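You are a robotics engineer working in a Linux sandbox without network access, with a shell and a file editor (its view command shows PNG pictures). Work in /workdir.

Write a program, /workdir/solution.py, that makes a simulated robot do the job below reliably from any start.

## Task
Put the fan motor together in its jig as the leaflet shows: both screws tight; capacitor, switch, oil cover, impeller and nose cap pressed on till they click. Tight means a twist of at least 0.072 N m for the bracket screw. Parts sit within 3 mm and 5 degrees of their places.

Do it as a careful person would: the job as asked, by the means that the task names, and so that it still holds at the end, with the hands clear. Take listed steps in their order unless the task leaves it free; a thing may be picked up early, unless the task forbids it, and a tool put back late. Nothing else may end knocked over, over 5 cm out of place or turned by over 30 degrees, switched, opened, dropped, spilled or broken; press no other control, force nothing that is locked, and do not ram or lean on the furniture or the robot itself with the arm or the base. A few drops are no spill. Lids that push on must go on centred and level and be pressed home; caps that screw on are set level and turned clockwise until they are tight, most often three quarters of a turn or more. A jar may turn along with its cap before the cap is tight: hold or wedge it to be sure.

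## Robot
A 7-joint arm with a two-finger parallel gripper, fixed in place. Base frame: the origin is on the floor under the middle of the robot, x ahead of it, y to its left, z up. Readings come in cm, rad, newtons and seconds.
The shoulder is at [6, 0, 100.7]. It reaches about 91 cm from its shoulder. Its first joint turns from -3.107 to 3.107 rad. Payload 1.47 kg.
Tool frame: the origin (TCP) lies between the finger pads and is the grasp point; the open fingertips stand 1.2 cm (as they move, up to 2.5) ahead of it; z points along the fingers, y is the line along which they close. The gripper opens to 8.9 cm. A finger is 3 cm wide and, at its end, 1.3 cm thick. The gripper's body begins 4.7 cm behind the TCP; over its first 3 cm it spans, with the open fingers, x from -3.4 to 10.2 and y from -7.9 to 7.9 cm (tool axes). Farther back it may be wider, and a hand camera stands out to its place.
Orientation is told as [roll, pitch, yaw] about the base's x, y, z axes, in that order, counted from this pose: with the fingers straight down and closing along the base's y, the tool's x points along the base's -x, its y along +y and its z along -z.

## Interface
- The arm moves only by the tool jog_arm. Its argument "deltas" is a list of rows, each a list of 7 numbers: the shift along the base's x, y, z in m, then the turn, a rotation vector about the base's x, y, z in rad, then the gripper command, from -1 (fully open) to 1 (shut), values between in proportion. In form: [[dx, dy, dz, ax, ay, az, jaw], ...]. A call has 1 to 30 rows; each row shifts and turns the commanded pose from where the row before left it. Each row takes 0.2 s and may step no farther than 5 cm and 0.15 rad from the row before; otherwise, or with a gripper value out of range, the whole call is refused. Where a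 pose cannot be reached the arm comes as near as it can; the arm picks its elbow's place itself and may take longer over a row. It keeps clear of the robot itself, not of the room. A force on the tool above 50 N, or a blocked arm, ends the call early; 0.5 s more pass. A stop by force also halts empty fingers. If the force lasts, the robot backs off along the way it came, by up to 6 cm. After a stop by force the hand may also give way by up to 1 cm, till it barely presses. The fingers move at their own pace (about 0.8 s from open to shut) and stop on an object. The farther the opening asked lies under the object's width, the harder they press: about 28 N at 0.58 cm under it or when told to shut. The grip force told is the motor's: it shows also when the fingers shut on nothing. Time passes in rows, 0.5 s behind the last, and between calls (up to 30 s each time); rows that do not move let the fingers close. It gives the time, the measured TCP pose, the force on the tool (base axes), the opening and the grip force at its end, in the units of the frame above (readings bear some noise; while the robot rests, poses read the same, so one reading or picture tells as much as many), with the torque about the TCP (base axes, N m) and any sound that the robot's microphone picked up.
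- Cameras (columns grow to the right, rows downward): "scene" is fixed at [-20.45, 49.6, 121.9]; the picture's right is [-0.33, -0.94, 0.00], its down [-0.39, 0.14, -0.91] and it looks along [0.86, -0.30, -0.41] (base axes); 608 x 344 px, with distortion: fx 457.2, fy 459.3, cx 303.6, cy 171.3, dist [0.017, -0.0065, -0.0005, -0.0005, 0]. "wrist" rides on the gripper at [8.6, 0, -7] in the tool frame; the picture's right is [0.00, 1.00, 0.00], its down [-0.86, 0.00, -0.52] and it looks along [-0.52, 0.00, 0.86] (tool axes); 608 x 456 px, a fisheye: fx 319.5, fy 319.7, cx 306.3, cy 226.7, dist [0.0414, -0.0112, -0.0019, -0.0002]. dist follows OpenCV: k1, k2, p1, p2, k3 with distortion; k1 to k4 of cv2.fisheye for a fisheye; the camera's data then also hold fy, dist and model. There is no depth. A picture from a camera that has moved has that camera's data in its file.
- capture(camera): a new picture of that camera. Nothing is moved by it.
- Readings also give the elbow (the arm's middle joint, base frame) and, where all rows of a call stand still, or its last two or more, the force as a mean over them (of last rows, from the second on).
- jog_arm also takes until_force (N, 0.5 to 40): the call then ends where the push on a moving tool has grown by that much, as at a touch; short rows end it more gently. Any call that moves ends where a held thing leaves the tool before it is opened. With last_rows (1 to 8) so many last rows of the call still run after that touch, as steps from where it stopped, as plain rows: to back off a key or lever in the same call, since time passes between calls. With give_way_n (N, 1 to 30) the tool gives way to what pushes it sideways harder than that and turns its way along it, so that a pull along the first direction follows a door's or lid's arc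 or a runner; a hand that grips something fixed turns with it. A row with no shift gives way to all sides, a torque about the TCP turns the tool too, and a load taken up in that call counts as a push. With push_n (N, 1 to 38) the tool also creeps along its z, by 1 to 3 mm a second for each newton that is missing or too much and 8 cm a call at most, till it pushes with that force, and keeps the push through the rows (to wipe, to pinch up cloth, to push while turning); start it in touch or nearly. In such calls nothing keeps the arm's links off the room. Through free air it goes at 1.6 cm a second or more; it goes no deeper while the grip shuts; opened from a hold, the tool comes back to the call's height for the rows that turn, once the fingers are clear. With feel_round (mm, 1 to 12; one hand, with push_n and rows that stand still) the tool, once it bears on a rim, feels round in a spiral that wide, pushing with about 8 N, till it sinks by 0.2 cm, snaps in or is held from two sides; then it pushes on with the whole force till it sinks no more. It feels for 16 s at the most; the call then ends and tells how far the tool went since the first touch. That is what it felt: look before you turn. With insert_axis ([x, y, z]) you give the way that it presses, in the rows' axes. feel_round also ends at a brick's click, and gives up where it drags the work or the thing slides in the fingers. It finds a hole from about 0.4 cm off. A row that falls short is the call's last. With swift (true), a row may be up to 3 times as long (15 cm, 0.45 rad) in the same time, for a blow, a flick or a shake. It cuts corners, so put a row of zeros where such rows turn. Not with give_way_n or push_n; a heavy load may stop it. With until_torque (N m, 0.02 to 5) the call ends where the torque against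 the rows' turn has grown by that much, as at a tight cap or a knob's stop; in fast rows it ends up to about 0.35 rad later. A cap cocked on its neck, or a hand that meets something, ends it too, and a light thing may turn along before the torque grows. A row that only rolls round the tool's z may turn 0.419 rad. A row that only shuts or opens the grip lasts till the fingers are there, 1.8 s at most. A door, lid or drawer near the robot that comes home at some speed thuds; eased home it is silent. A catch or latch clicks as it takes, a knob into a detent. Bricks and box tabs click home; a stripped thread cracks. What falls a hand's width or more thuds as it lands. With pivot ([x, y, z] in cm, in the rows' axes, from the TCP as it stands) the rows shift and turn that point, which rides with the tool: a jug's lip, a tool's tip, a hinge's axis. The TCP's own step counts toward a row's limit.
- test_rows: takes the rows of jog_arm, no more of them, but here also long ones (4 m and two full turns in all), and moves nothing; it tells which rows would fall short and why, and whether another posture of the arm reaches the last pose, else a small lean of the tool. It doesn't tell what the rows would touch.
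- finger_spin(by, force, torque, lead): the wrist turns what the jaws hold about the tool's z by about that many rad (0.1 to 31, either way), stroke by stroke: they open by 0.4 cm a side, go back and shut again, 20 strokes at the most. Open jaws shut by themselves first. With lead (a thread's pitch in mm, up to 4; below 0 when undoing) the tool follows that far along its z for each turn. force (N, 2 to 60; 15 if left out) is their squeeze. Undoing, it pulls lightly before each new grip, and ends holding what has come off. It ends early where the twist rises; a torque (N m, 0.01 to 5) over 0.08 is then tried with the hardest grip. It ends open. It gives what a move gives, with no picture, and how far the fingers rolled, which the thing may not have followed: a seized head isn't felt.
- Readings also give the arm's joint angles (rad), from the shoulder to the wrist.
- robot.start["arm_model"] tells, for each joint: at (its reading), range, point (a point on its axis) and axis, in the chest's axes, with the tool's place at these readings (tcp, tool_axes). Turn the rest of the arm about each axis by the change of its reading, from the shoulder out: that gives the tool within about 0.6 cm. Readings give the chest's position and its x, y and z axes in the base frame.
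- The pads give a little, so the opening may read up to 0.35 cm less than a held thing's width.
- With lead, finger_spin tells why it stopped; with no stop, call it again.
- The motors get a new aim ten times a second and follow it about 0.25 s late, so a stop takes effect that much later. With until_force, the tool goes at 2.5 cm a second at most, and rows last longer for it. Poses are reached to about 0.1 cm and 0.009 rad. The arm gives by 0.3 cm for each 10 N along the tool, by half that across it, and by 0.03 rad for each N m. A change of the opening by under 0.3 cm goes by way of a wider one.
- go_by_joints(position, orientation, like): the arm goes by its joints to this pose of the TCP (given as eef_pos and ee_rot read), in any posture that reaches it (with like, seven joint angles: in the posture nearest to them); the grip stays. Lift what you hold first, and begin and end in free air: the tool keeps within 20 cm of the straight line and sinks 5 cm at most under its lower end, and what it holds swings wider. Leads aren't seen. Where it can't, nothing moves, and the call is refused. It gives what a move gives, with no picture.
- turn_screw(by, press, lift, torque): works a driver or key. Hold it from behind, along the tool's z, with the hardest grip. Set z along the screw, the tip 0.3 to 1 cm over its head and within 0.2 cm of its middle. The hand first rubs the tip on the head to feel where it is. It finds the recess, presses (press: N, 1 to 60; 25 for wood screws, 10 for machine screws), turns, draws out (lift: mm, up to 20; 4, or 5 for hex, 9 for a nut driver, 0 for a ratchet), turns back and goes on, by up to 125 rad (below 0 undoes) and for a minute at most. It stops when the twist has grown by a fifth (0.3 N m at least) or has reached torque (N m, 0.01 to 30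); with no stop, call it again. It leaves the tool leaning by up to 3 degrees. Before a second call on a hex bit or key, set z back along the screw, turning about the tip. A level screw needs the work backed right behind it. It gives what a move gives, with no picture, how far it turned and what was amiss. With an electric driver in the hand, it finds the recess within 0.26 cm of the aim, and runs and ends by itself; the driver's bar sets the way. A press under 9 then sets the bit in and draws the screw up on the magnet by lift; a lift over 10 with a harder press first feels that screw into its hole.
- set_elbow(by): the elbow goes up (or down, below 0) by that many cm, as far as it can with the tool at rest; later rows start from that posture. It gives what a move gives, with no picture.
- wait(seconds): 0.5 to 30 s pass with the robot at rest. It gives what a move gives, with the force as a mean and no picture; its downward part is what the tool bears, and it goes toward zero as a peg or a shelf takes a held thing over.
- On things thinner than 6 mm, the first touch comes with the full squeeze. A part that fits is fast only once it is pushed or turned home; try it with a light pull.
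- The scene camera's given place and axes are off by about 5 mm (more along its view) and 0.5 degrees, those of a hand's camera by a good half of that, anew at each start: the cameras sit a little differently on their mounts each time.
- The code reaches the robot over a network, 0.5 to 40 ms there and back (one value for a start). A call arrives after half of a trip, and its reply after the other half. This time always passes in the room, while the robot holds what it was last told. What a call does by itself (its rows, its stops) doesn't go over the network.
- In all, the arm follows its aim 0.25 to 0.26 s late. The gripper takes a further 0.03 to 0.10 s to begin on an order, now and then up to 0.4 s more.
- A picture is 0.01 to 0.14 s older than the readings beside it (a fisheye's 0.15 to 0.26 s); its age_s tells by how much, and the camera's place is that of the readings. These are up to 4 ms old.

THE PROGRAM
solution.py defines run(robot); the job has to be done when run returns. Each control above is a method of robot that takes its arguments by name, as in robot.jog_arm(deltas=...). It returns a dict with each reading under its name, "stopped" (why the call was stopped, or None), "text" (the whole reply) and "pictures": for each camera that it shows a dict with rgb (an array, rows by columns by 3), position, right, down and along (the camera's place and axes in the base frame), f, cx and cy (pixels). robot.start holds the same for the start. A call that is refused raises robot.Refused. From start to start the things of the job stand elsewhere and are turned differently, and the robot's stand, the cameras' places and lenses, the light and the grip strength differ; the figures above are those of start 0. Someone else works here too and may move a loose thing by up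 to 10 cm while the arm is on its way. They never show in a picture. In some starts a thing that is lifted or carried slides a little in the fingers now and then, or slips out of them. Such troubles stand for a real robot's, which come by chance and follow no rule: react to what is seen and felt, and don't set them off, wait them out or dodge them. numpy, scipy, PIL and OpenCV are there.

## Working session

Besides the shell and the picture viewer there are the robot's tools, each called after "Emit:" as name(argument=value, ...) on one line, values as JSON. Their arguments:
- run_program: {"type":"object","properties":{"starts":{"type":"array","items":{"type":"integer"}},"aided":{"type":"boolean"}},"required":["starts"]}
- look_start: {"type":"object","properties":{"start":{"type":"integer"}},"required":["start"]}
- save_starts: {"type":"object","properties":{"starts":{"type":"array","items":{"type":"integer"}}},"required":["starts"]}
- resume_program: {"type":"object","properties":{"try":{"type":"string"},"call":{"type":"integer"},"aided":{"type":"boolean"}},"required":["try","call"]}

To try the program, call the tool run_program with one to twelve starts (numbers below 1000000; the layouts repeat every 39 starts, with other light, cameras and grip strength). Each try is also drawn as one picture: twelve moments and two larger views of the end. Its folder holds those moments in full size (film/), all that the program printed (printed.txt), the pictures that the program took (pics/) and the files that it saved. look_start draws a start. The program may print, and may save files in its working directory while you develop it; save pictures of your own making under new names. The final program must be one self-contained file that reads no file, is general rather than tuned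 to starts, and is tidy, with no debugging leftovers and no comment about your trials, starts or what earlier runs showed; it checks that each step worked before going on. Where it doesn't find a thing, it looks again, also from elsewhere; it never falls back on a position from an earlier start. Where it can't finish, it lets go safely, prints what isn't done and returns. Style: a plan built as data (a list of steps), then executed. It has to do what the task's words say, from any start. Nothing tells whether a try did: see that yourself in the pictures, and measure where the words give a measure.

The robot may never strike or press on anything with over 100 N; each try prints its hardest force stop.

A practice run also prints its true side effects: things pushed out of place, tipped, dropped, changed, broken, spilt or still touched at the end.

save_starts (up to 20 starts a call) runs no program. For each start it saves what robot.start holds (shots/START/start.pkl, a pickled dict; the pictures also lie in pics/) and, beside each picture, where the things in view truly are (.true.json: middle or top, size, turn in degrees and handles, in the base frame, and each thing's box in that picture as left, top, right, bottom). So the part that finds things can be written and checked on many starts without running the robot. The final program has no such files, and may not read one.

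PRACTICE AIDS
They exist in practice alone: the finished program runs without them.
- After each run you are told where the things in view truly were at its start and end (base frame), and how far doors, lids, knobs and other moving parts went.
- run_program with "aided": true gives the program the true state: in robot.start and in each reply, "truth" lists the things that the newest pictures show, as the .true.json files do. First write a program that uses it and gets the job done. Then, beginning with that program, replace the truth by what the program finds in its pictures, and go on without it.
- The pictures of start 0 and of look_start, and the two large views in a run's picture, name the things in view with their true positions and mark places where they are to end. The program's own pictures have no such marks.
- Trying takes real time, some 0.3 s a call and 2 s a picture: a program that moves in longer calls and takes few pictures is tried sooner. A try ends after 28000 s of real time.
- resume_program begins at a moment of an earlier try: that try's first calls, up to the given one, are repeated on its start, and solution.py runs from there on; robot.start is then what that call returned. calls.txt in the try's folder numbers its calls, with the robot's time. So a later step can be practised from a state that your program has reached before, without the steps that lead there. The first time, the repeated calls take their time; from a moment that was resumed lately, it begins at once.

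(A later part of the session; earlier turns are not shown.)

Emit:
run_program(starts=[1210,1321,1432,1002,1003], aided=false)

```text
start 1210: the program ran to its end; ended at 1531 s after 944 calls; force stops 0; side effects: none; picture: runs/058_start1210/film.png
truly, at the start (base frame, cm): motor foot bracket middle [23.6, 42.5, 76.8], turned 158.0 degrees; plain bush middle [36.9, 19.1, 74.8], turned 97.0 degrees; wound stator middle [37.9, 45.9, 75.8], turned -51.0 degrees; rotor middle [73.0, 23.7, 75.3], turned 135.0 degrees; shaft spacer middle [41.3, 15.7, 74.5], turned -144.0 degrees; motor top bracket middle [37.9, 59.5, 74.6], turned 101.0 degrees; flanged bush middle [35.1, 35.1, 74.8], turned 153.0 degrees; run capacitor middle [52.7, 13.7, 74.7], turned 46.0 degrees; bracket screw middle [43.4, 35.9, 75.0], turned -21.0 degrees; speed switch middle [55.1, 29.4, 74.7], turned 151.0 degrees; oil cover middle [55.1, 5.1, 74.6], turned -128.0 degrees; fan impeller middle [52.2, 40.4, 75.1], turned -45.0 degrees; nose cap middle [65.7, 14.1, 75.0], turned -120.0 degrees; green cross screwdriver middle [66.5, 28.9, 75.5], turned -37.0 degrees
truly, at the end (base frame, cm): motor foot bracket middle [41.9, 27.7, 78.0], turned -45.0 degrees; wound stator middle [41.8, 27.6, 78.3], turned 135.0 degrees; motor top bracket middle [41.9, 27.7, 80.9], turned -45.0 degrees; run capacitor middle [38.7, 24.4, 77.4], turned -45.0 degrees; bracket screw middle [39.0, 30.5, 81.0], turned 150.0 degrees; speed switch middle [45.1, 30.8, 77.3], turned 135.0 degrees; oil cover middle [41.9, 27.7, 82.2], turned 157.0 degrees; fan impeller middle [42.4, 27.1, 84.1], turned -46.0 degrees; nose cap middle [41.9, 27.7, 86.3], turned 180.0 degrees; green cross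 screwdriver middle [66.5, 28.9, 75.5], turned -37.0 degrees; protection card middle [25.7, 59.2, 76.3], turned -45.0 degrees; yellow link bar middle [15.2, 55.5, 74.8], turned -45.0 degrees; leaflet middle [67.7, 52.0, 87.3], turned -46.0 degrees; blade fuse middle [29.6, 63.1, 76.1], turned -45.0 degrees; blue link bar middle [8.8, 52.0, 74.8], turned -45.0 degrees
Done: finding the parts.
Done: fitting the foot bracket.
Done: fitting the switch.
Done: fitting the capacitor.
Done: fitting the plain bush.
Done: fitting the stator.
Done: fitting the rotor.
Done: fitting the spacer.
Done: fitting the top bracket.
Done: fitting the first screw.
Done: fitting the second screw.
Done: fitting the flanged bush.
Done: fitting the oil cover.
Done: fitting the impeller.
Done: fitting the nose cap.
Done: aligning the impeller.

start 1321: the program ran to its end; ended at 2037 s after 1217 calls; force stops 0; side effects: none; picture: runs/058_start1321/film.png
truly, at the start (base frame, cm): motor foot bracket middle [28.3, 38.8, 76.8], turned 119.0 degrees; plain bush middle [50.9, 11.6, 74.8], turned -37.0 degrees; wound stator middle [37.1, 48.7, 75.8], turned -48.0 degrees; rotor middle [55.0, 29.0, 79.3], turned 179.0 degrees; shaft spacer middle [48.0, 9.2, 74.5], turned 151.0 degrees; motor top bracket middle [38.6, 56.3, 74.6], turned 136.0 degrees; flanged bush middle [49.8, 20.2, 74.8], turned 8.0 degrees; run capacitor middle [66.4, 13.5, 74.7], turned -172.0 degrees; bracket screw middle [63.5, 7.6, 75.0], turned -118.0 degrees; bracket screw middle [40.9, 25.2, 76.2], turned -143.0 degrees; speed switch middle [42.2, 14.7, 74.7], turned -129.0 degrees; oil cover middle [56.3, 9.7, 74.6], turned 83.0 degrees; fan impeller middle [51.4, 40.0, 75.1], turned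 -56.0 degrees; nose cap middle [46.4, 15.4, 75.0], turned -135.0 degrees
truly, at the end (base frame, cm): motor foot bracket middle [41.9, 27.6, 78.0], turned -46.0 degrees; wound stator middle [41.8, 27.6, 78.3], turned 134.0 degrees; motor top bracket middle [41.9, 27.5, 80.9], turned -45.0 degrees; run capacitor middle [38.5, 24.4, 77.4], turned -46.0 degrees; bracket screw middle [39.0, 30.4, 81.0], turned -124.0 degrees; speed switch middle [45.1, 30.8, 77.3], turned 134.0 degrees; oil cover middle [41.8, 27.5, 82.2], turned 116.0 degrees; fan impeller middle [42.3, 26.9, 84.1], turned -46.0 degrees; nose cap middle [41.8, 27.5, 86.3], turned -45.0 degrees; green cross screwdriver middle [68.8, 30.3, 75.5], turned -44.0 degrees; protection card middle [25.7, 59.2, 76.3], turned -45.0 degrees; leaflet middle [64.9, 52.8, 87.3], turned -45.0 degrees; yellow link bar middle [15.2, 55.5, 74.8], turned -45.0 degrees; blade fuse middle [29.6, 63.1, 76.1], turned -45.0 degrees; blue link bar middle [8.8, 52.0, 74.8], turned -45.0 degrees
Done: finding the parts.
Done: fitting the foot bracket.
Done: fitting the switch.
Done: fitting the capacitor.
Done: fitting the plain bush.
Done: fitting the stator.
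Done: fitting the rotor.
Done: fitting the spacer.
Done: fitting the top bracket.
The first screw could not be felt to be tight.
Done: fitting the first screw.
The second screw could not be felt to be tight.
Done: fitting the second screw.
Done: fitting the flanged bush.
Done: fitting the oil cover.
Done: fitting the impeller.
Done: fitting the nose cap.
Done: aligning the impeller.

start 1432: the program ran to its end; ended at 1574 s after 973 calls; force stops 0; side effects: none; picture: runs/058_start1432/film.png
truly, at the start (base frame, cm): motor foot bracket middle [51.7, 17.6, 76.8], turned 174.0 degrees; plain bush middle [53.9, -26.9, 74.8], turned 25.0 degrees; wound stator middle [64.0, 12.9, 75.8], turned -104.0 degrees; rotor middle [48.8, -25.6, 79.3], turned 149.0 degrees; shaft spacer middle [49.4, -30.2, 74.5], turned 147.0 degrees; motor top bracket middle [71.7, 10.7, 74.6], turned -83.0 degrees; flanged bush middle [50.4, -16.8, 74.8], turned 107.0 degrees; run capacitor middle [68.0, -14.4, 74.7], turned 104.0 degrees; bracket screw middle [60.9, -26.1, 75.0], turned -19.0 degrees; bracket screw middle [52.7, -30.9, 75.0], turned -7.0 degrees; speed switch middle [52.1, 7.6, 74.7], turned 91.0 degrees; oil cover middle [62.1, -32.2, 74.6], turned -80.0 degrees; fan impeller middle [70.2, -4.5, 75.1], turned -87.0 degrees; nose cap middle [46.2, -7.5, 75.0], turned -58.0 degrees
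truly, at the end (base frame, cm): motor foot bracket middle [54.2, -5.0, 78.0], turned -90.0 degrees; wound stator middle [54.1, -5.0, 78.3], turned 90.0 degrees; motor top bracket middle [54.1, -5.0, 80.9], turned 92.0 degrees; run capacitor middle [49.6, -5.1, 77.4], turned 90.0 degrees; bracket screw middle [54.1, -1.0, 81.0], turned -169.0 degrees; speed switch middle [58.7, -5.0, 77.3], turned 90.0 degrees; oil cover middle [54.1, -5.0, 82.2], turned -156.0 degrees; fan impeller middle [54.0, -5.8, 84.1], turned -90.0 degrees; nose cap middle [54.0, -5.0, 86.3], turned 120.0 degrees; green cross screwdriver middle [74.4, -22.5, 75.5], turned -92.0 degrees; protection card middle [65.0, 28.7, 76.3], turned -90.0 degrees; leaflet middle [88.8, -7.1, 87.3], turned -88.0 degrees; yellow link bar middle [55.0, 33.5, 74.8], turned -90.0 degrees; blade fuse middle [70.5, 28.7, 76.1], turned -90.0 degrees; blue link bar middle [48.0, 35.5, 74.8], turned -90.0 degrees
Done: finding the parts.
Done: fitting the foot bracket.
Done: fitting the switch.
Done: fitting the capacitor.
Done: fitting the plain bush.
Done: fitting the stator.
Done: fitting the rotor.
Done: fitting the spacer.
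Done: fitting the top bracket.
Done: fitting the first screw.
Done: fitting the second screw.
Done: fitting the flanged bush.
Done: fitting the oil cover.
Done: fitting the impeller.
Done: fitting the nose cap.
Done: aligning the impeller.

start 1002: the program ran to its end; ended at 1507 s after 911 calls; force stops 0; side effects: none; picture: runs/058_start1002/film.png
truly, at the start (base frame, cm): motor foot bracket middle [41.4, -32.9, 76.8], turned -25.0 degrees; plain bush middle [28.1, -34.6, 74.8], turned -141.0 degrees; wound stator middle [49.0, -42.7, 75.8], turned -129.0 degrees; rotor middle [13.5, -52.3, 79.3], turned -100.0 degrees; shaft spacer middle [10.4, -55.7, 74.5], turned 7.0 degrees; motor top bracket middle [56.7, -46.2, 74.6], turned -124.0 degrees; flanged bush middle [3.1, -61.8, 74.8], turned 74.0 degrees; run capacitor middle [31.8, -64.8, 74.7], turned -145.0 degrees; bracket screw middle [7.8, -59.0, 75.0], turned -16.0 degrees; bracket screw middle [10.3, -64.3, 75.0], turned 17.0 degrees; speed switch middle [16.5, -55.9, 74.7], turned 61.0 degrees; oil cover middle [13.6, -60.2, 74.6], turned -133.0 degrees; fan impeller middle [40.5, -59.2, 75.1], turned -135.0 degrees; nose cap middle [16.4, -74.8, 75.0], turned 93.0 degrees
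truly, at the end (base frame, cm): motor foot bracket middle [27.7, -48.8, 78.0], turned -135.0 degrees; wound stator middle [27.6, -48.7, 78.3], turned -135.0 degrees; motor top bracket middle [27.6, -48.7, 80.9], turned -135.0 degrees; run capacitor middle [24.4, -45.6, 77.4], turned -135.0 degrees; bracket screw middle [30.4, -45.9, 81.0], turned -38.0 degrees; speed switch middle [30.8, -52.0, 77.3], turned 45.0 degrees; oil cover middle [27.6, -48.8, 82.2], turned -89.0 degrees; fan impeller middle [27.1, -49.3, 84.1], turned -135.0 degrees; nose cap middle [27.6, -48.7, 86.3], turned -12.0 degrees; green cross screwdriver middle [28.9, -75.3, 75.5], turned -138.0 degrees; protection card middle [59.2, -32.7, 76.3], turned -135.0 degrees; leaflet middle [52.3, -73.4, 87.3], turned -135.0 degrees; yellow link bar middle [55.5, -22.3, 74.8], turned -135.0 degrees; blade fuse middle [63.1, -36.6, 76.1], turned -135.0 degrees; blue link bar middle [52.0, -15.9, 74.8], turned -135.0 degrees
Done: finding the parts.
Done: fitting the foot bracket.
Done: fitting the switch.
Done: fitting the capacitor.
Done: fitting the plain bush.
Done: fitting the stator.
Done: fitting the rotor.
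Done: fitting the spacer.
Done: fitting the top bracket.
Done: fitting the first screw.
Done: fitting the second screw.
Done: fitting the flanged bush.
Done: fitting the oil cover.
Done: fitting the impeller.
Done: fitting the nose cap.
Done: aligning the impeller.

start 1003: the program ran to its end; ended at 1782 s after 1150 calls; force stops 0; side effects: none; picture: runs/058_start1003/film.png
truly, at the start (base frame, cm): motor foot bracket middle [51.7, 17.6, 76.8], turned 174.0 degrees; plain bush middle [53.9, -26.9, 74.8], turned 25.0 degrees; wound stator middle [64.0, 12.9, 75.8], turned -104.0 degrees; rotor middle [48.8, -25.6, 79.3], turned 149.0 degrees; shaft spacer middle [49.4, -30.2, 74.5], turned 147.0 degrees; motor top bracket middle [71.7, 10.7, 74.6], turned -83.0 degrees; flanged bush middle [50.4, -16.8, 74.8], turned 107.0 degrees; run capacitor middle [68.0, -14.4, 74.7], turned 104.0 degrees; bracket screw middle [60.9, -26.1, 75.0], turned -19.0 degrees; bracket screw middle [52.7, -30.9, 75.0], turned -7.0 degrees; speed switch middle [52.1, 7.6, 74.7], turned 91.0 degrees; oil cover middle [62.1, -32.2, 74.6], turned -80.0 degrees; fan impeller middle [70.2, -4.5, 75.1], turned -87.0 degrees; nose cap middle [46.2, -7.5, 75.0], turned -58.0 degrees; protection card middle [65.0, 28.7, 76.3], turned -90.0 degrees; yellow link bar middle [55.0, 33.5, 74.8], turned -90.0 degrees
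truly, at the end (base frame, cm): motor foot bracket middle [54.1, -4.9, 78.0], turned -90.0 degrees; wound stator middle [54.0, -4.9, 78.3], turned 90.0 degrees; motor top bracket middle [54.0, -4.9, 80.9], turned 91.0 degrees; run capacitor middle [49.5, -5.0, 77.4], turned 90.0 degrees; bracket screw middle [54.0, -0.9, 81.0], turned -149.0 degrees; speed switch middle [58.6, -5.0, 77.3], turned 90.0 degrees; oil cover middle [54.0, -4.9, 82.3], turned -131.0 degrees; fan impeller middle [54.0, -5.8, 84.1], turned -88.0 degrees; nose cap middle [54.0, -5.0, 86.3], turned 59.0 degrees; green cross screwdriver middle [74.4, -22.5, 75.5], turned -92.0 degrees; protection card middle [65.0, 28.7, 76.3], turned -90.0 degrees; leaflet middle [88.8, -7.1, 87.3], turned -88.0 degrees; yellow link bar middle [55.0, 33.5, 74.8], turned -90.0 degrees; blade fuse middle [70.5, 28.7, 76.1], turned -90.0 degrees; blue link bar middle [48.0, 35.5, 74.8], turned -90.0 degrees
Done: finding the parts.
Done: fitting the foot bracket.
Done: fitting the switch.
Done: fitting the capacitor.
Done: fitting the plain bush.
Done: fitting the stator.
Trouble in fitting the rotor: the rotor does not go in.
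Done: fitting the rotor.
Done: fitting the spacer.
Trouble in fitting the top bracket: the top bracket has moved.
Done: fitting the top bracket.
Done: fitting the first screw.
Done: fitting the second screw.
Done: fitting the flanged bush.
Done: fitting the oil cover.
Done: fitting the impeller.
Done: fitting the nose cap.
Done: aligning the impeller.
```

```bash
cd /workdir && md5sum solution.py && cat dev/verify.py && python dev/verify.py 058_start1210 058_start1321 058_start1432 058_start1002 058_start1003
```

```text
0a09d9a5e053143e5466df49167ae17a  solution.py
# verify.py run... : per run a row: two views after the last screw strokes, then later motor views, last view
import sys,glob,cv2,json,numpy as np
rows=[]
for run in sys.argv[1:]:
    d=glob.glob(f'/workdir/runs/{run}')[0]
    L=[l.split() for l in open(d+'/calls.txt') if l[0].isdigit()]; t=np.array([float(l[1]) for l in L]); n=[int(l[0]) for l in L]
    long=[n[i] for i in range(1,len(L)) if L[i][3]=='jog_arm' and 7.3<t[i]-t[i-1]<10.5 and t[i-1]-t[i-2]>7.3]
    P=sorted((int(f.split('/')[-1].split('_')[0]),f) for f in glob.glob(d+'/pics/*_wrist.png'))
    after=[f for k,f in P if k>long[-1]]
    pick=after[:2]+[after[i] for i in (9,17)]+[after[-4],after[-3]]
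    row=[]
    for f in pick:
        im=cv2.imread(f)[20:330,151:461]; im=cv2.resize(im,(250,250),interpolation=cv2.INTER_AREA); cv2.putText(im,run.split('start')[1]+' '+f.split('/')[-1][:-10],(3,14),0,.5,(0,255,255),1); row.append(im)
    rows.append(np.hstack(row))
cv2.imwrite('/workdir/tmp/a.png',np.vstack(rows))
```

View /workdir/tmp/a.png

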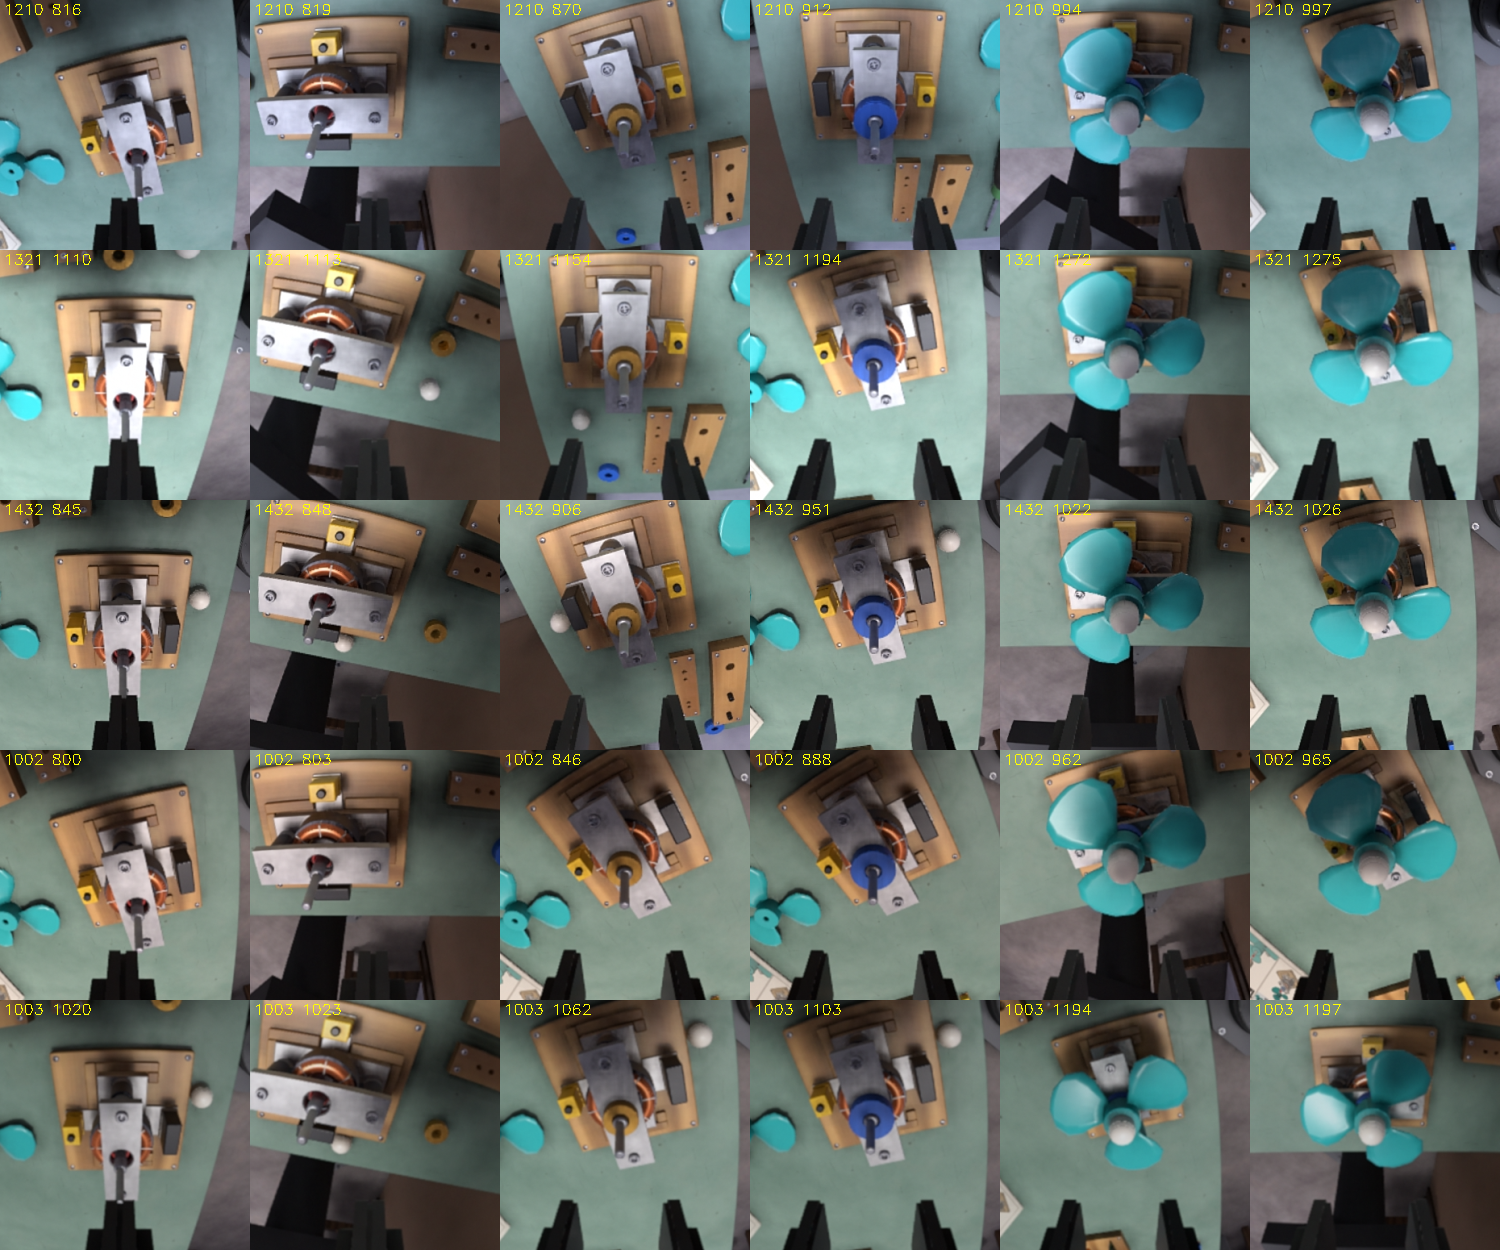

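```bash
cd /workdir && sed -n 2040,2160p solution.py
```

```text
    def upright_pose(self, point, opening, without, bearings):
        """A pose for the upright hand with its fingertips at a point, with the most room round it."""
        tools = pose(point + EZ * fingertip(opening), aimed(np.array(bearings), 0.0))
        joints, strain = self.arm.chain.strains(tools)
        relief = self.cell.relief(*without)
        room = sum(relief.headroom(tools, hand_points(opening), margin) > -0.25 for margin in (0, 0.3, 0.8))
        merit = np.where(np.abs(joints[:, 6]) < 2.1, room - 0.2 * strain, -9)
        if merit.max() < 0.5:
            raise Trouble("the hand has no room over the motor")
        return tools[merit.argmax()]

    def press(self, thing, step, seat, clicks):
        """Presses a part home from above: once, and then harder till more than so many clicks have been heard."""
        arm, opening, skin = self.arm, step.straddle, thing.kind.shape.skin(0.1)
        top = apply(seat, EZ * skin[np.abs(skin[:, 1]) >= opening / 2, 2].max())
        bearings = heading(self.cell.things["foot bracket"].pose) + np.arange(4) * 90 * DEG
        goal = self.upright_pose(top, opening, [thing, self.cell.things["rotor"]][:1 + (not opening)], bearings)
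        arm.grip(opening)
        self.cell.travel(shifted(goal, (thing.pose[2, 3] - seat[2, 3] + 1.5) * EZ))
        arm.trim(arm.aim)
        arm.jog(shifted(goal, -0.5 * EZ), 0.08, until_force=3)
        for force in (22, 30, 38):
            self.push(force, max(0, arm.tool[2, 3] - goal[2, 3]) + 0.3)
            arm.jog(shifted(arm.tool, 0.3 * EZ))
            if arm.clicks > clicks:
                break
        arm.jog(shifted(arm.aim, 2 * EZ))

    def feel(self, goal, opening):
        """Brings the fingertips down near a pose till they touch. Returns how far above the pose's they are then."""
        arm = self.arm
        arm.grip(opening)
        arm.jog(shifted(goal, 0.4 * EZ), 0.3, until_force=3)
        if not arm.jog(shifted(goal, -0.7 * EZ), 0.05, until_force=2.5):
            raise Trouble("the fingertips feel nothing")
        return arm.tool[2, 3] - goal[2, 3] + fingertip(ASTRIDE) - fingertip(opening)

    def wind(self, middle, strokes):
        """Turns a screw by some strokes of the fingertips, and then tries it. Tells whether it resists as a tight
        one does, which a weak grip cannot feel; None if the fingers lost hold of it."""
        arm, resists = self.arm, None
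        arm.jog(shifted(middle, 0.2 * EZ))
        with suppress(Slip):
            for count, rise in ((strokes, -0.02), (0, 0.02)):
                start = shifted(middle, rise * EZ) @ pose(yaw=-STROKE / 2)
                arm.grip(ASTRIDE)
                arm.jog(start)
                arm.trim(start)
                arm.ratchet(STROKE, count)
            arm.grip(0)
            if arm.opening > 0.3:
                strong = arm.reply["finger_force"] > STRONG_GRIP
                resists = arm.follow(start @ pose(yaw=np.linspace(0, STROKE, 5)[1:]), until_torque=TIGHT) and strong
        arm.grip(ASTRIDE)
        arm.jog(shifted(arm.aim, 0.3 * EZ))
        arm.jog(shifted(middle, 1.5 * EZ))
        return resists

    def screw_in(self, screw):
        """Turns a screw in with the fingertips, which keep off the bracket while there is a gap under the head.
        Tells whether, with its head down, the screw has twice been felt to be tight."""
        cell, arm, bracket = self.cell, self.arm, self.cell.things["top bracket"]
        spot = np.r_[screw.pose[:2, 3], apply(bracket.pose, 1.33 * EZ)[2]]
        middle = self.upright_pose(spot, ASTRIDE, [screw], heading(bracket.pose) + np.array([0, np.pi]))
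        arm.grip(ASTRIDE + 0.6)
        cell.travel(shifted(middle, 1.5 * EZ))
        rounds, tight, gap = list(ROUNDS), 0, SCREW_TRAVEL
        for _ in range(2 * len(ROUNDS)):
            arm.trim(arm.aim)
            level = self.feel(middle, ASTRIDE + 0.6)
            if level > 0.35:
                raise Trouble(f"the fingers do not come down beside the {screw.name}")
            strokes = 6 if tight else rounds[0]
            gap -= (strokes + 1) * PITCH * STROKE / (2 * np.pi)
            resists = self.wind(shifted(middle, (level + 0.1 * (gap > 0)) * EZ), strokes)
            if resists is not None:
                rounds.pop(0)
            if resists is not False or not rounds:
                head = self.feel(shifted(middle, (level + 0.55) * EZ), 0.1) + 0.55
                arm.jog(shifted(middle, 1.5 * EZ))
                if head < HEAD - 0.2:
                    raise Lost(f"the {screw.name} is not in its hole")
                gap, down = head - HEAD, head < HEAD + 0.12
                tight += bool(resists and down)
                if tight == 2 or (down and not rounds):
                    return tight == 2
                if not rounds:
                    break
        raise Trouble(f"the {screw.name} does not go down")

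    def twirl(self, thing, step, angle):
        """Turns a part about the shaft by its hub."""
        arm, opening = self.arm, step.hub + 1.2
        spot = apply(thing.pose, step.height * EZ)
        goal = self.upright_pose(spot, step.hub, [thing], np.arange(12) * 30 * DEG)
        arm.grip(opening)
        self.cell.travel(shifted(goal, 0.3 * EZ))
        arm.trim(goal)
        arm.grip(step.hub - 0.3)
        arm.jog(goal @ pose(yaw=-angle), until_torque=0.3)
        arm.grip(opening)
        arm.jog(shifted(arm.aim, 4 * EZ))


# ---------------------------------------------------------------- the assembly

class Assembly:
    """Carries out steps, each till it is seen to be done."""

    def __init__(self, robot):
        self.cell = Cell(robot)
        self.arm, self.hands = self.cell.arm, Hands(self.cell)
        self.shunned, self.fast = {}, set()         # grips that failed, and parts that have clicked or been screwed down
        self.clicks = 0                             # the clicks that were heard before the last part was put on

    def seat(self, step):
        things = self.cell.things
        yaw = heading(things["jig" if step.on == "jig" else "foot bracket"].pose)
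        return pose((*things[step.on].pose[:2, 3], PLATE), yaw=yaw) @ pose(step.place)
```

Emit:
run_program(starts=[1005,1007,1010,1014,1016], aided=false)

```text
start 1005: the program ran to its end; ended at 1975 s after 1134 calls; force stops 0; side effects: none; picture: runs/059_start1005/film.png
truly, at the start (base frame, cm): motor foot bracket middle [34.3, 39.6, 76.8], turned -45.0 degrees; plain bush middle [44.4, 20.9, 74.8], turned -27.0 degrees; wound stator middle [40.9, 51.5, 75.8], turned -57.0 degrees; rotor middle [53.1, 13.5, 79.3], turned 164.0 degrees; shaft spacer middle [62.2, 10.4, 74.5], turned -100.0 degrees; motor top bracket middle [46.6, 59.7, 74.6], turned -44.0 degrees; flanged bush middle [50.8, 22.1, 74.8], turned 110.0 degrees; run capacitor middle [67.1, 16.7, 74.7], turned 58.0 degrees; bracket screw middle [57.6, 8.0, 75.0], turned 93.0 degrees; bracket screw middle [41.6, 26.6, 76.2], turned -39.0 degrees; speed switch middle [50.5, 16.5, 74.7], turned -110.0 degrees; oil cover middle [58.7, 33.8, 74.6], turned 16.0 degrees; fan impeller middle [53.1, 45.4, 75.1], turned -44.0 degrees; nose cap middle [60.1, 14.7, 75.0], turned 106.0 degrees; green cross screwdriver middle [70.9, 31.5, 75.5], turned -43.0 degrees
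truly, at the end (base frame, cm): motor foot bracket middle [45.4, 31.2, 78.0], turned -46.0 degrees; wound stator middle [45.3, 31.1, 78.3], turned 134.0 degrees; motor top bracket middle [45.3, 31.1, 80.9], turned -46.0 degrees; run capacitor middle [42.1, 27.9, 77.4], turned 134.0 degrees; bracket screw middle [42.5, 34.0, 81.0], turned 2.0 degrees; speed switch middle [48.6, 34.3, 77.3], turned 134.0 degrees; oil cover middle [45.3, 31.1, 82.2], turned 119.0 degrees; fan impeller middle [45.8, 30.5, 84.1], turned -46.0 degrees; nose cap middle [45.2, 31.1, 86.3], turned 136.0 degrees; green cross screwdriver middle [70.9, 31.5, 75.5], turned -43.0 degrees; protection card middle [29.2, 62.7, 76.3], turned -45.0 degrees; leaflet middle [73.0, 52.5, 87.3], turned -44.0 degrees; yellow link bar middle [18.8, 59.0, 74.8], turned -45.0 degrees; blade fuse middle [33.1, 66.6, 76.1], turned -45.0 degrees; blue link bar middle [12.4, 55.5, 74.8], turned -45.0 degrees
Done: finding the parts.
Done: fitting the foot bracket.
Done: fitting the switch.
Trouble in fitting the capacitor: there is no free way to a pose.
Done: fitting the capacitor.
Done: fitting the plain bush.
Done: fitting the stator.
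Done: fitting the rotor.
Done: fitting the spacer.
Done: fitting the top bracket.
The first screw could not be felt to be tight.
Done: fitting the first screw.
The second screw could not be felt to be tight.
Done: fitting the second screw.
Done: fitting the flanged bush.
Done: fitting the oil cover.
Done: fitting the impeller.
Done: fitting the nose cap.
Done: aligning the impeller.

start 1007: the program ran to its end; ended at 1741 s after 1050 calls; force stops 0; side effects: none; picture: runs/059_start1007/film.png
truly, at the start (base frame, cm): motor foot bracket middle [39.8, 40.1, 76.8], turned -173.0 degrees; plain bush middle [47.0, 25.2, 74.8], turned 80.0 degrees; wound stator middle [49.6, 48.7, 75.8], turned -39.0 degrees; rotor middle [66.5, 28.0, 79.3], turned 72.0 degrees; shaft spacer middle [73.3, 7.0, 74.5], turned -115.0 degrees; motor top bracket middle [55.3, 55.4, 74.6], turned 144.0 degrees; flanged bush middle [70.3, 31.4, 74.8], turned 59.0 degrees; run capacitor middle [47.7, 34.2, 74.7], turned -166.0 degrees; bracket screw middle [54.1, 34.6, 76.2], turned 67.0 degrees; bracket screw middle [70.9, 11.5, 75.0], turned -100.0 degrees; speed switch middle [77.7, 11.7, 74.7], turned -14.0 degrees; oil cover middle [64.8, 16.3, 74.6], turned -4.0 degrees; fan impeller middle [64.2, 41.0, 75.1], turned -48.0 degrees; nose cap middle [59.9, 13.6, 75.0], turned -19.0 degrees
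truly, at the end (base frame, cm): motor foot bracket middle [56.0, 27.6, 78.0], turned -45.0 degrees; wound stator middle [56.0, 27.5, 78.3], turned -45.0 degrees; motor top bracket middle [56.0, 27.5, 80.9], turned 134.0 degrees; run capacitor middle [52.8, 24.3, 77.4], turned 135.0 degrees; bracket screw middle [53.1, 30.4, 81.0], turned -159.0 degrees; speed switch middle [59.2, 30.8, 77.3], turned -45.0 degrees; oil cover middle [56.0, 27.5, 82.2], turned 27.0 degrees; fan impeller middle [56.5, 26.9, 84.1], turned -45.0 degrees; nose cap middle [56.0, 27.5, 86.3], turned -5.0 degrees; green cross screwdriver middle [80.3, 28.6, 75.5], turned -45.0 degrees; protection card middle [39.8, 59.2, 76.3], turned -45.0 degrees; leaflet middle [76.9, 55.2, 87.3], turned -43.0 degrees; yellow link bar middle [29.4, 55.5, 74.8], turned -45.0 degrees; blade fuse middle [43.7, 63.1, 76.1], turned -45.0 degrees; blue link bar middle [23.0, 52.0, 74.8], turned -45.0 degrees
Done: finding the parts.
Done: fitting the foot bracket.
Done: fitting the switch.
Trouble in fitting the capacitor: the capacitor has moved.
Done: fitting the capacitor.
Done: fitting the plain bush.
Done: fitting the stator.
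Done: fitting the rotor.
Done: fitting the spacer.
Done: fitting the top bracket.
Done: fitting the first screw.
Done: fitting the second screw.
Trouble in fitting the flanged bush: stopped in row 1: the held thing left the tool; the commanded pose is now the measured one.
Done: fitting the flanged bush.
Done: fitting the oil cover.
Done: fitting the impeller.
Done: fitting the nose cap.
Done: aligning the impeller.

start 1010: the program ran to its end; ended at 958 s after 596 calls; force stops 0; side effects: none; picture: runs/059_start1010/film.png
truly, at the start (base frame, cm): motor foot bracket middle [22.8, 41.3, 76.8], turned -65.0 degrees; plain bush middle [41.6, 38.3, 74.8], turned -159.0 degrees; wound stator middle [33.9, 49.3, 75.8], turned 116.0 degrees; rotor middle [47.4, 15.7, 79.3], turned -27.0 degrees; shaft spacer middle [51.1, 34.5, 74.5], turned 84.0 degrees; motor top bracket middle [41.8, 55.7, 74.6], turned -64.0 degrees; flanged bush middle [45.6, 23.6, 74.8], turned 97.0 degrees; run capacitor middle [52.9, 10.0, 74.7], turned -76.0 degrees; bracket screw middle [39.7, 36.8, 76.2], turned -154.0 degrees; speed switch middle [51.9, 17.1, 74.7], turned -154.0 degrees; oil cover middle [41.5, 18.1, 74.6], turned -121.0 degrees; fan impeller middle [48.7, 44.0, 75.1], turned -45.0 degrees; nose cap middle [28.3, 29.4, 75.0], turned 18.0 degrees; green cross screwdriver middle [62.6, 32.2, 75.5], turned -45.0 degrees
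truly, at the end (base frame, cm): motor foot bracket middle [38.3, 31.1, 78.0], turned -45.0 degrees; plain bush middle [38.1, 31.1, 76.6], turned 119.0 degrees; wound stator middle [33.9, 49.3, 75.8], turned 116.0 degrees; rotor middle [47.4, 15.7, 79.3], turned -27.0 degrees; shaft spacer middle [51.1, 34.5, 74.5], turned 84.0 degrees; motor top bracket middle [41.8, 55.7, 74.6], turned -64.0 degrees; flanged bush middle [45.6, 23.6, 74.8], turned 97.0 degrees; run capacitor middle [35.0, 27.9, 77.4], turned -45.0 degrees; bracket screw middle [39.7, 36.8, 76.2], turned -154.0 degrees; bracket screw middle [26.8, 53.4, 74.3], turned 81.0 degrees; speed switch middle [41.5, 34.3, 77.3], turned 135.0 degrees; oil cover middle [41.5, 18.1, 74.6], turned -121.0 degrees; fan impeller middle [48.7, 44.0, 75.1], turned -45.0 degrees; nose cap middle [28.3, 29.4, 75.0], turned 18.0 degrees; green cross screwdriver middle [62.6, 32.2, 75.5], turned -45.0 degrees; protection card middle [22.2, 62.7, 76.3], turned -45.0 degrees
Done: finding the parts.
Done: fitting the foot bracket.
Done: fitting the switch.
Done: fitting the capacitor.
Trouble in fitting the plain bush: the plain bush is not in its place.
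Trouble in fitting the plain bush: the plain bush is not to be found.
Trouble in fitting the plain bush: the plain bush is not to be found.
Stopped: the plain bush is not to be found. Not done: fitting the plain bush, fitting the stator, fitting the rotor, fitting the spacer, fitting the top bracket, fitting the first screw, fitting the second screw, fitting the flanged bush, fitting the oil cover, fitting the impeller, fitting the nose cap, aligning the impeller.

start 1014: the program ran to its end; ended at 1762 s after 1024 calls; force stops 0; side effects: none; picture: runs/059_start1014/film.png
truly, at the start (base frame, cm): 
truly, at the end (base frame, cm): motor foot bracket middle [56.0, 27.7, 78.0], turned -45.0 degrees; wound stator middle [56.0, 27.7, 78.3], turned 135.0 degrees; motor top bracket middle [55.9, 27.5, 80.9], turned 135.0 degrees; run capacitor middle [52.8, 24.4, 77.4], turned 135.0 degrees; bracket screw middle [53.1, 30.4, 81.0], turned 1.0 degrees; speed switch middle [59.2, 30.9, 77.3], turned -45.0 degrees; oil cover middle [56.0, 27.6, 82.2], turned -111.0 degrees; fan impeller middle [56.5, 27.0, 84.1], turned -43.0 degrees; nose cap middle [55.9, 27.6, 86.3], turned 104.0 degrees; green cross screwdriver middle [81.0, 28.6, 75.5], turned -43.0 degrees; protection card middle [39.8, 59.2, 76.3], turned -45.0 degrees; leaflet middle [80.5, 52.2, 87.3], turned -45.0 degrees; yellow link bar middle [29.4, 55.5, 74.8], turned -45.0 degrees; blade fuse middle [43.7, 63.1, 76.1], turned -45.0 degrees; blue link bar middle [23.0, 52.0, 74.8], turned -45.0 degrees
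Done: finding the parts.
Done: fitting the foot bracket.
Trouble in fitting the switch: the fingers met something beside the switch.
Trouble in fitting the switch: the switch has moved.
Done: fitting the switch.
Done: fitting the capacitor.
Done: fitting the plain bush.
Done: fitting the stator.
Done: fitting the rotor.
Done: fitting the spacer.
Done: fitting the top bracket.
Done: fitting the first screw.
Done: fitting the second screw.
Done: fitting the flanged bush.
Done: fitting the oil cover.
Done: fitting the impeller.
Done: fitting the nose cap.
Done: aligning the impeller.

start 1016: the program ran to its end; ended at 1859 s after 1112 calls; force stops 0; side effects: none; picture: runs/059_start1016/film.png
truly, at the start (base frame, cm): motor foot bracket middle [30.4, 48.8, 76.8], turned -139.0 degrees; plain bush middle [51.1, 30.5, 74.8], turned -81.0 degrees; wound stator middle [23.6, 60.3, 75.8], turned 1.0 degrees; rotor middle [55.3, 44.7, 79.3], turned 96.0 degrees; shaft spacer middle [52.8, 21.6, 74.5], turned -15.0 degrees; motor top bracket middle [41.0, 67.1, 74.6], turned 1.0 degrees; flanged bush middle [60.4, 24.9, 74.8], turned -79.0 degrees; run capacitor middle [43.0, 28.9, 74.7], turned 178.0 degrees; bracket screw middle [44.8, 45.9, 76.2], turned 22.0 degrees; speed switch middle [39.7, 53.0, 74.7], turned -180.0 degrees; oil cover middle [54.1, 26.9, 74.6], turned 125.0 degrees; fan impeller middle [49.4, 56.5, 75.1], turned -32.0 degrees; nose cap middle [66.7, 29.2, 75.0], turned 142.0 degrees; blue link bar middle [8.9, 66.1, 74.8], turned -45.0 degrees; yellow link bar middle [15.2, 69.6, 74.8], turned -45.0 degrees; protection card middle [25.7, 73.3, 76.3], turned -45.0 degrees
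truly, at the end (base frame, cm): motor foot bracket middle [41.8, 41.9, 78.0], turned -45.0 degrees; wound stator middle [41.8, 41.8, 78.3], turned 135.0 degrees; motor top bracket middle [41.7, 41.8, 80.9], turned -45.0 degrees; run capacitor middle [38.5, 38.7, 77.4], turned 135.0 degrees; bracket screw middle [38.9, 44.6, 81.0], turned 22.0 degrees; speed switch middle [45.0, 45.1, 77.3], turned 135.0 degrees; oil cover middle [41.7, 41.8, 82.2], turned 141.0 degrees; fan impeller middle [42.4, 41.3, 84.1], turned -46.0 degrees; nose cap middle [41.8, 41.8, 86.3], turned 53.0 degrees; green cross screwdriver middle [67.3, 43.5, 75.5], turned -51.0 degrees; protection card middle [25.7, 73.3, 76.3], turned -45.0 degrees; yellow link bar middle [15.2, 69.6, 74.8], turned -45.0 degrees; leaflet middle [60.6, 72.6, 87.3], turned -43.0 degrees; blade fuse middle [29.6, 77.2, 76.1], turned -45.0 degrees; blue link bar middle [8.9, 66.1, 74.8], turned -45.0 degrees
Done: finding the parts.
Done: fitting the foot bracket.
Done: fitting the switch.
Done: fitting the capacitor.
Done: fitting the plain bush.
Done: fitting the stator.
Done: fitting the rotor.
Done: fitting the spacer.
Done: fitting the top bracket.
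Done: fitting the first screw.
Done: fitting the second screw.
Trouble in fitting the flanged bush: stopped in row 1: the arm was blocked; the commanded pose is now the measured one.
Done: fitting the flanged bush.
Done: fitting the oil cover.
Done: fitting the impeller.
Done: fitting the nose cap.
Done: aligning the impeller.
```

```bash
cd /workdir && python dev/verify.py 059_start1005 059_start1007 059_start1014 059_start1016 && head -3 runs/059_start1010/calls.txt && awk '$1>=380 && $1<=480' runs/059_start1010/calls.txt | cut -c1-170
```

```text
1 1.0 s wait
2 1.0 s capture
3 5.1 s go_by_joints
380 611.3 s capture
381 613.7 s go_by_joints
382 614.7 s wait
383 614.7 s capture
384 616.8 s go_by_joints
385 617.8 s wait
386 617.9 s capture
387 619.4 s go_by_joints
388 620.4 s wait
389 620.4 s capture
390 622.0 s go_by_joints
391 623.0 s wait
392 623.0 s capture
393 627.6 s go_by_joints
394 628.6 s wait
395 628.6 s capture
396 633.2 s go_by_joints
397 634.2 s wait
398 634.2 s capture
399 636.5 s go_by_joints
400 637.6 s wait
401 637.6 s capture
402 642.1 s go_by_joints
403 643.2 s wait
404 643.2 s capture
405 648.7 s go_by_joints
406 649.7 s wait
407 649.7 s capture
408 655.0 s go_by_joints
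409 656.0 s wait
410 656.0 s capture
411 662.0 s go_by_joints
412 663.0 s wait
413 663.0 s capture
414 668.1 s go_by_joints
415 669.2 s wait
416 669.2 s capture
417 670.8 s go_by_joints
418 671.8 s wait
419 671.8 s capture
420 673.5 s go_by_joints
421 674.5 s wait
422 674.5 s capture
423 676.8 s go_by_joints
424 677.8 s wait
425 677.8 s capture
426 679.5 s go_by_joints
427 681.0 s jog_arm
428 682.0 s wait
429 682.0 s capture
430 684.1 s go_by_joints
431 685.1 s wait
432 685.1 s capture
433 686.6 s go_by_joints
434 687.6 s wait
435 687.6 s capture
436 689.1 s go_by_joints
437 690.1 s wait
438 690.2 s capture
439 694.2 s go_by_joints
440 695.2 s wait
441 695.3 s capture
442 699.8 s go_by_joints
443 700.8 s wait
444 700.8 s capture
445 704.5 s go_by_joints
446 705.5 s wait
447 705.5 s capture
448 709.5 s go_by_joints
449 712.2 s go_by_joints
450 713.2 s wait
451 713.2 s capture
452 719.6 s go_by_joints
453 720.6 s wait
454 720.6 s capture
455 725.1 s go_by_joints
456 726.1 s wait
457 726.1 s capture
458 732.0 s go_by_joints
459 733.0 s wait
460 733.0 s capture
461 737.9 s wait
462 738.8 s jog_arm
463 740.1 s jog_arm
464 742.3 s go_by_joints
465 743.3 s wait
466 743.3 s capture
467 746.1 s go_by_joints
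468 747.1 s wait
469 747.1 s capture
470 755.5 s go_by_joints
471 756.5 s wait
472 756.5 s capture
473 766.4 s go_by_joints
474 767.5 s jog_arm
475 768.5 s wait
476 768.5 s capture
477 776.1 s go_by_joints
478 777.1 s wait
479 777.1 s capture
480 779.8 s go_by_joints
```

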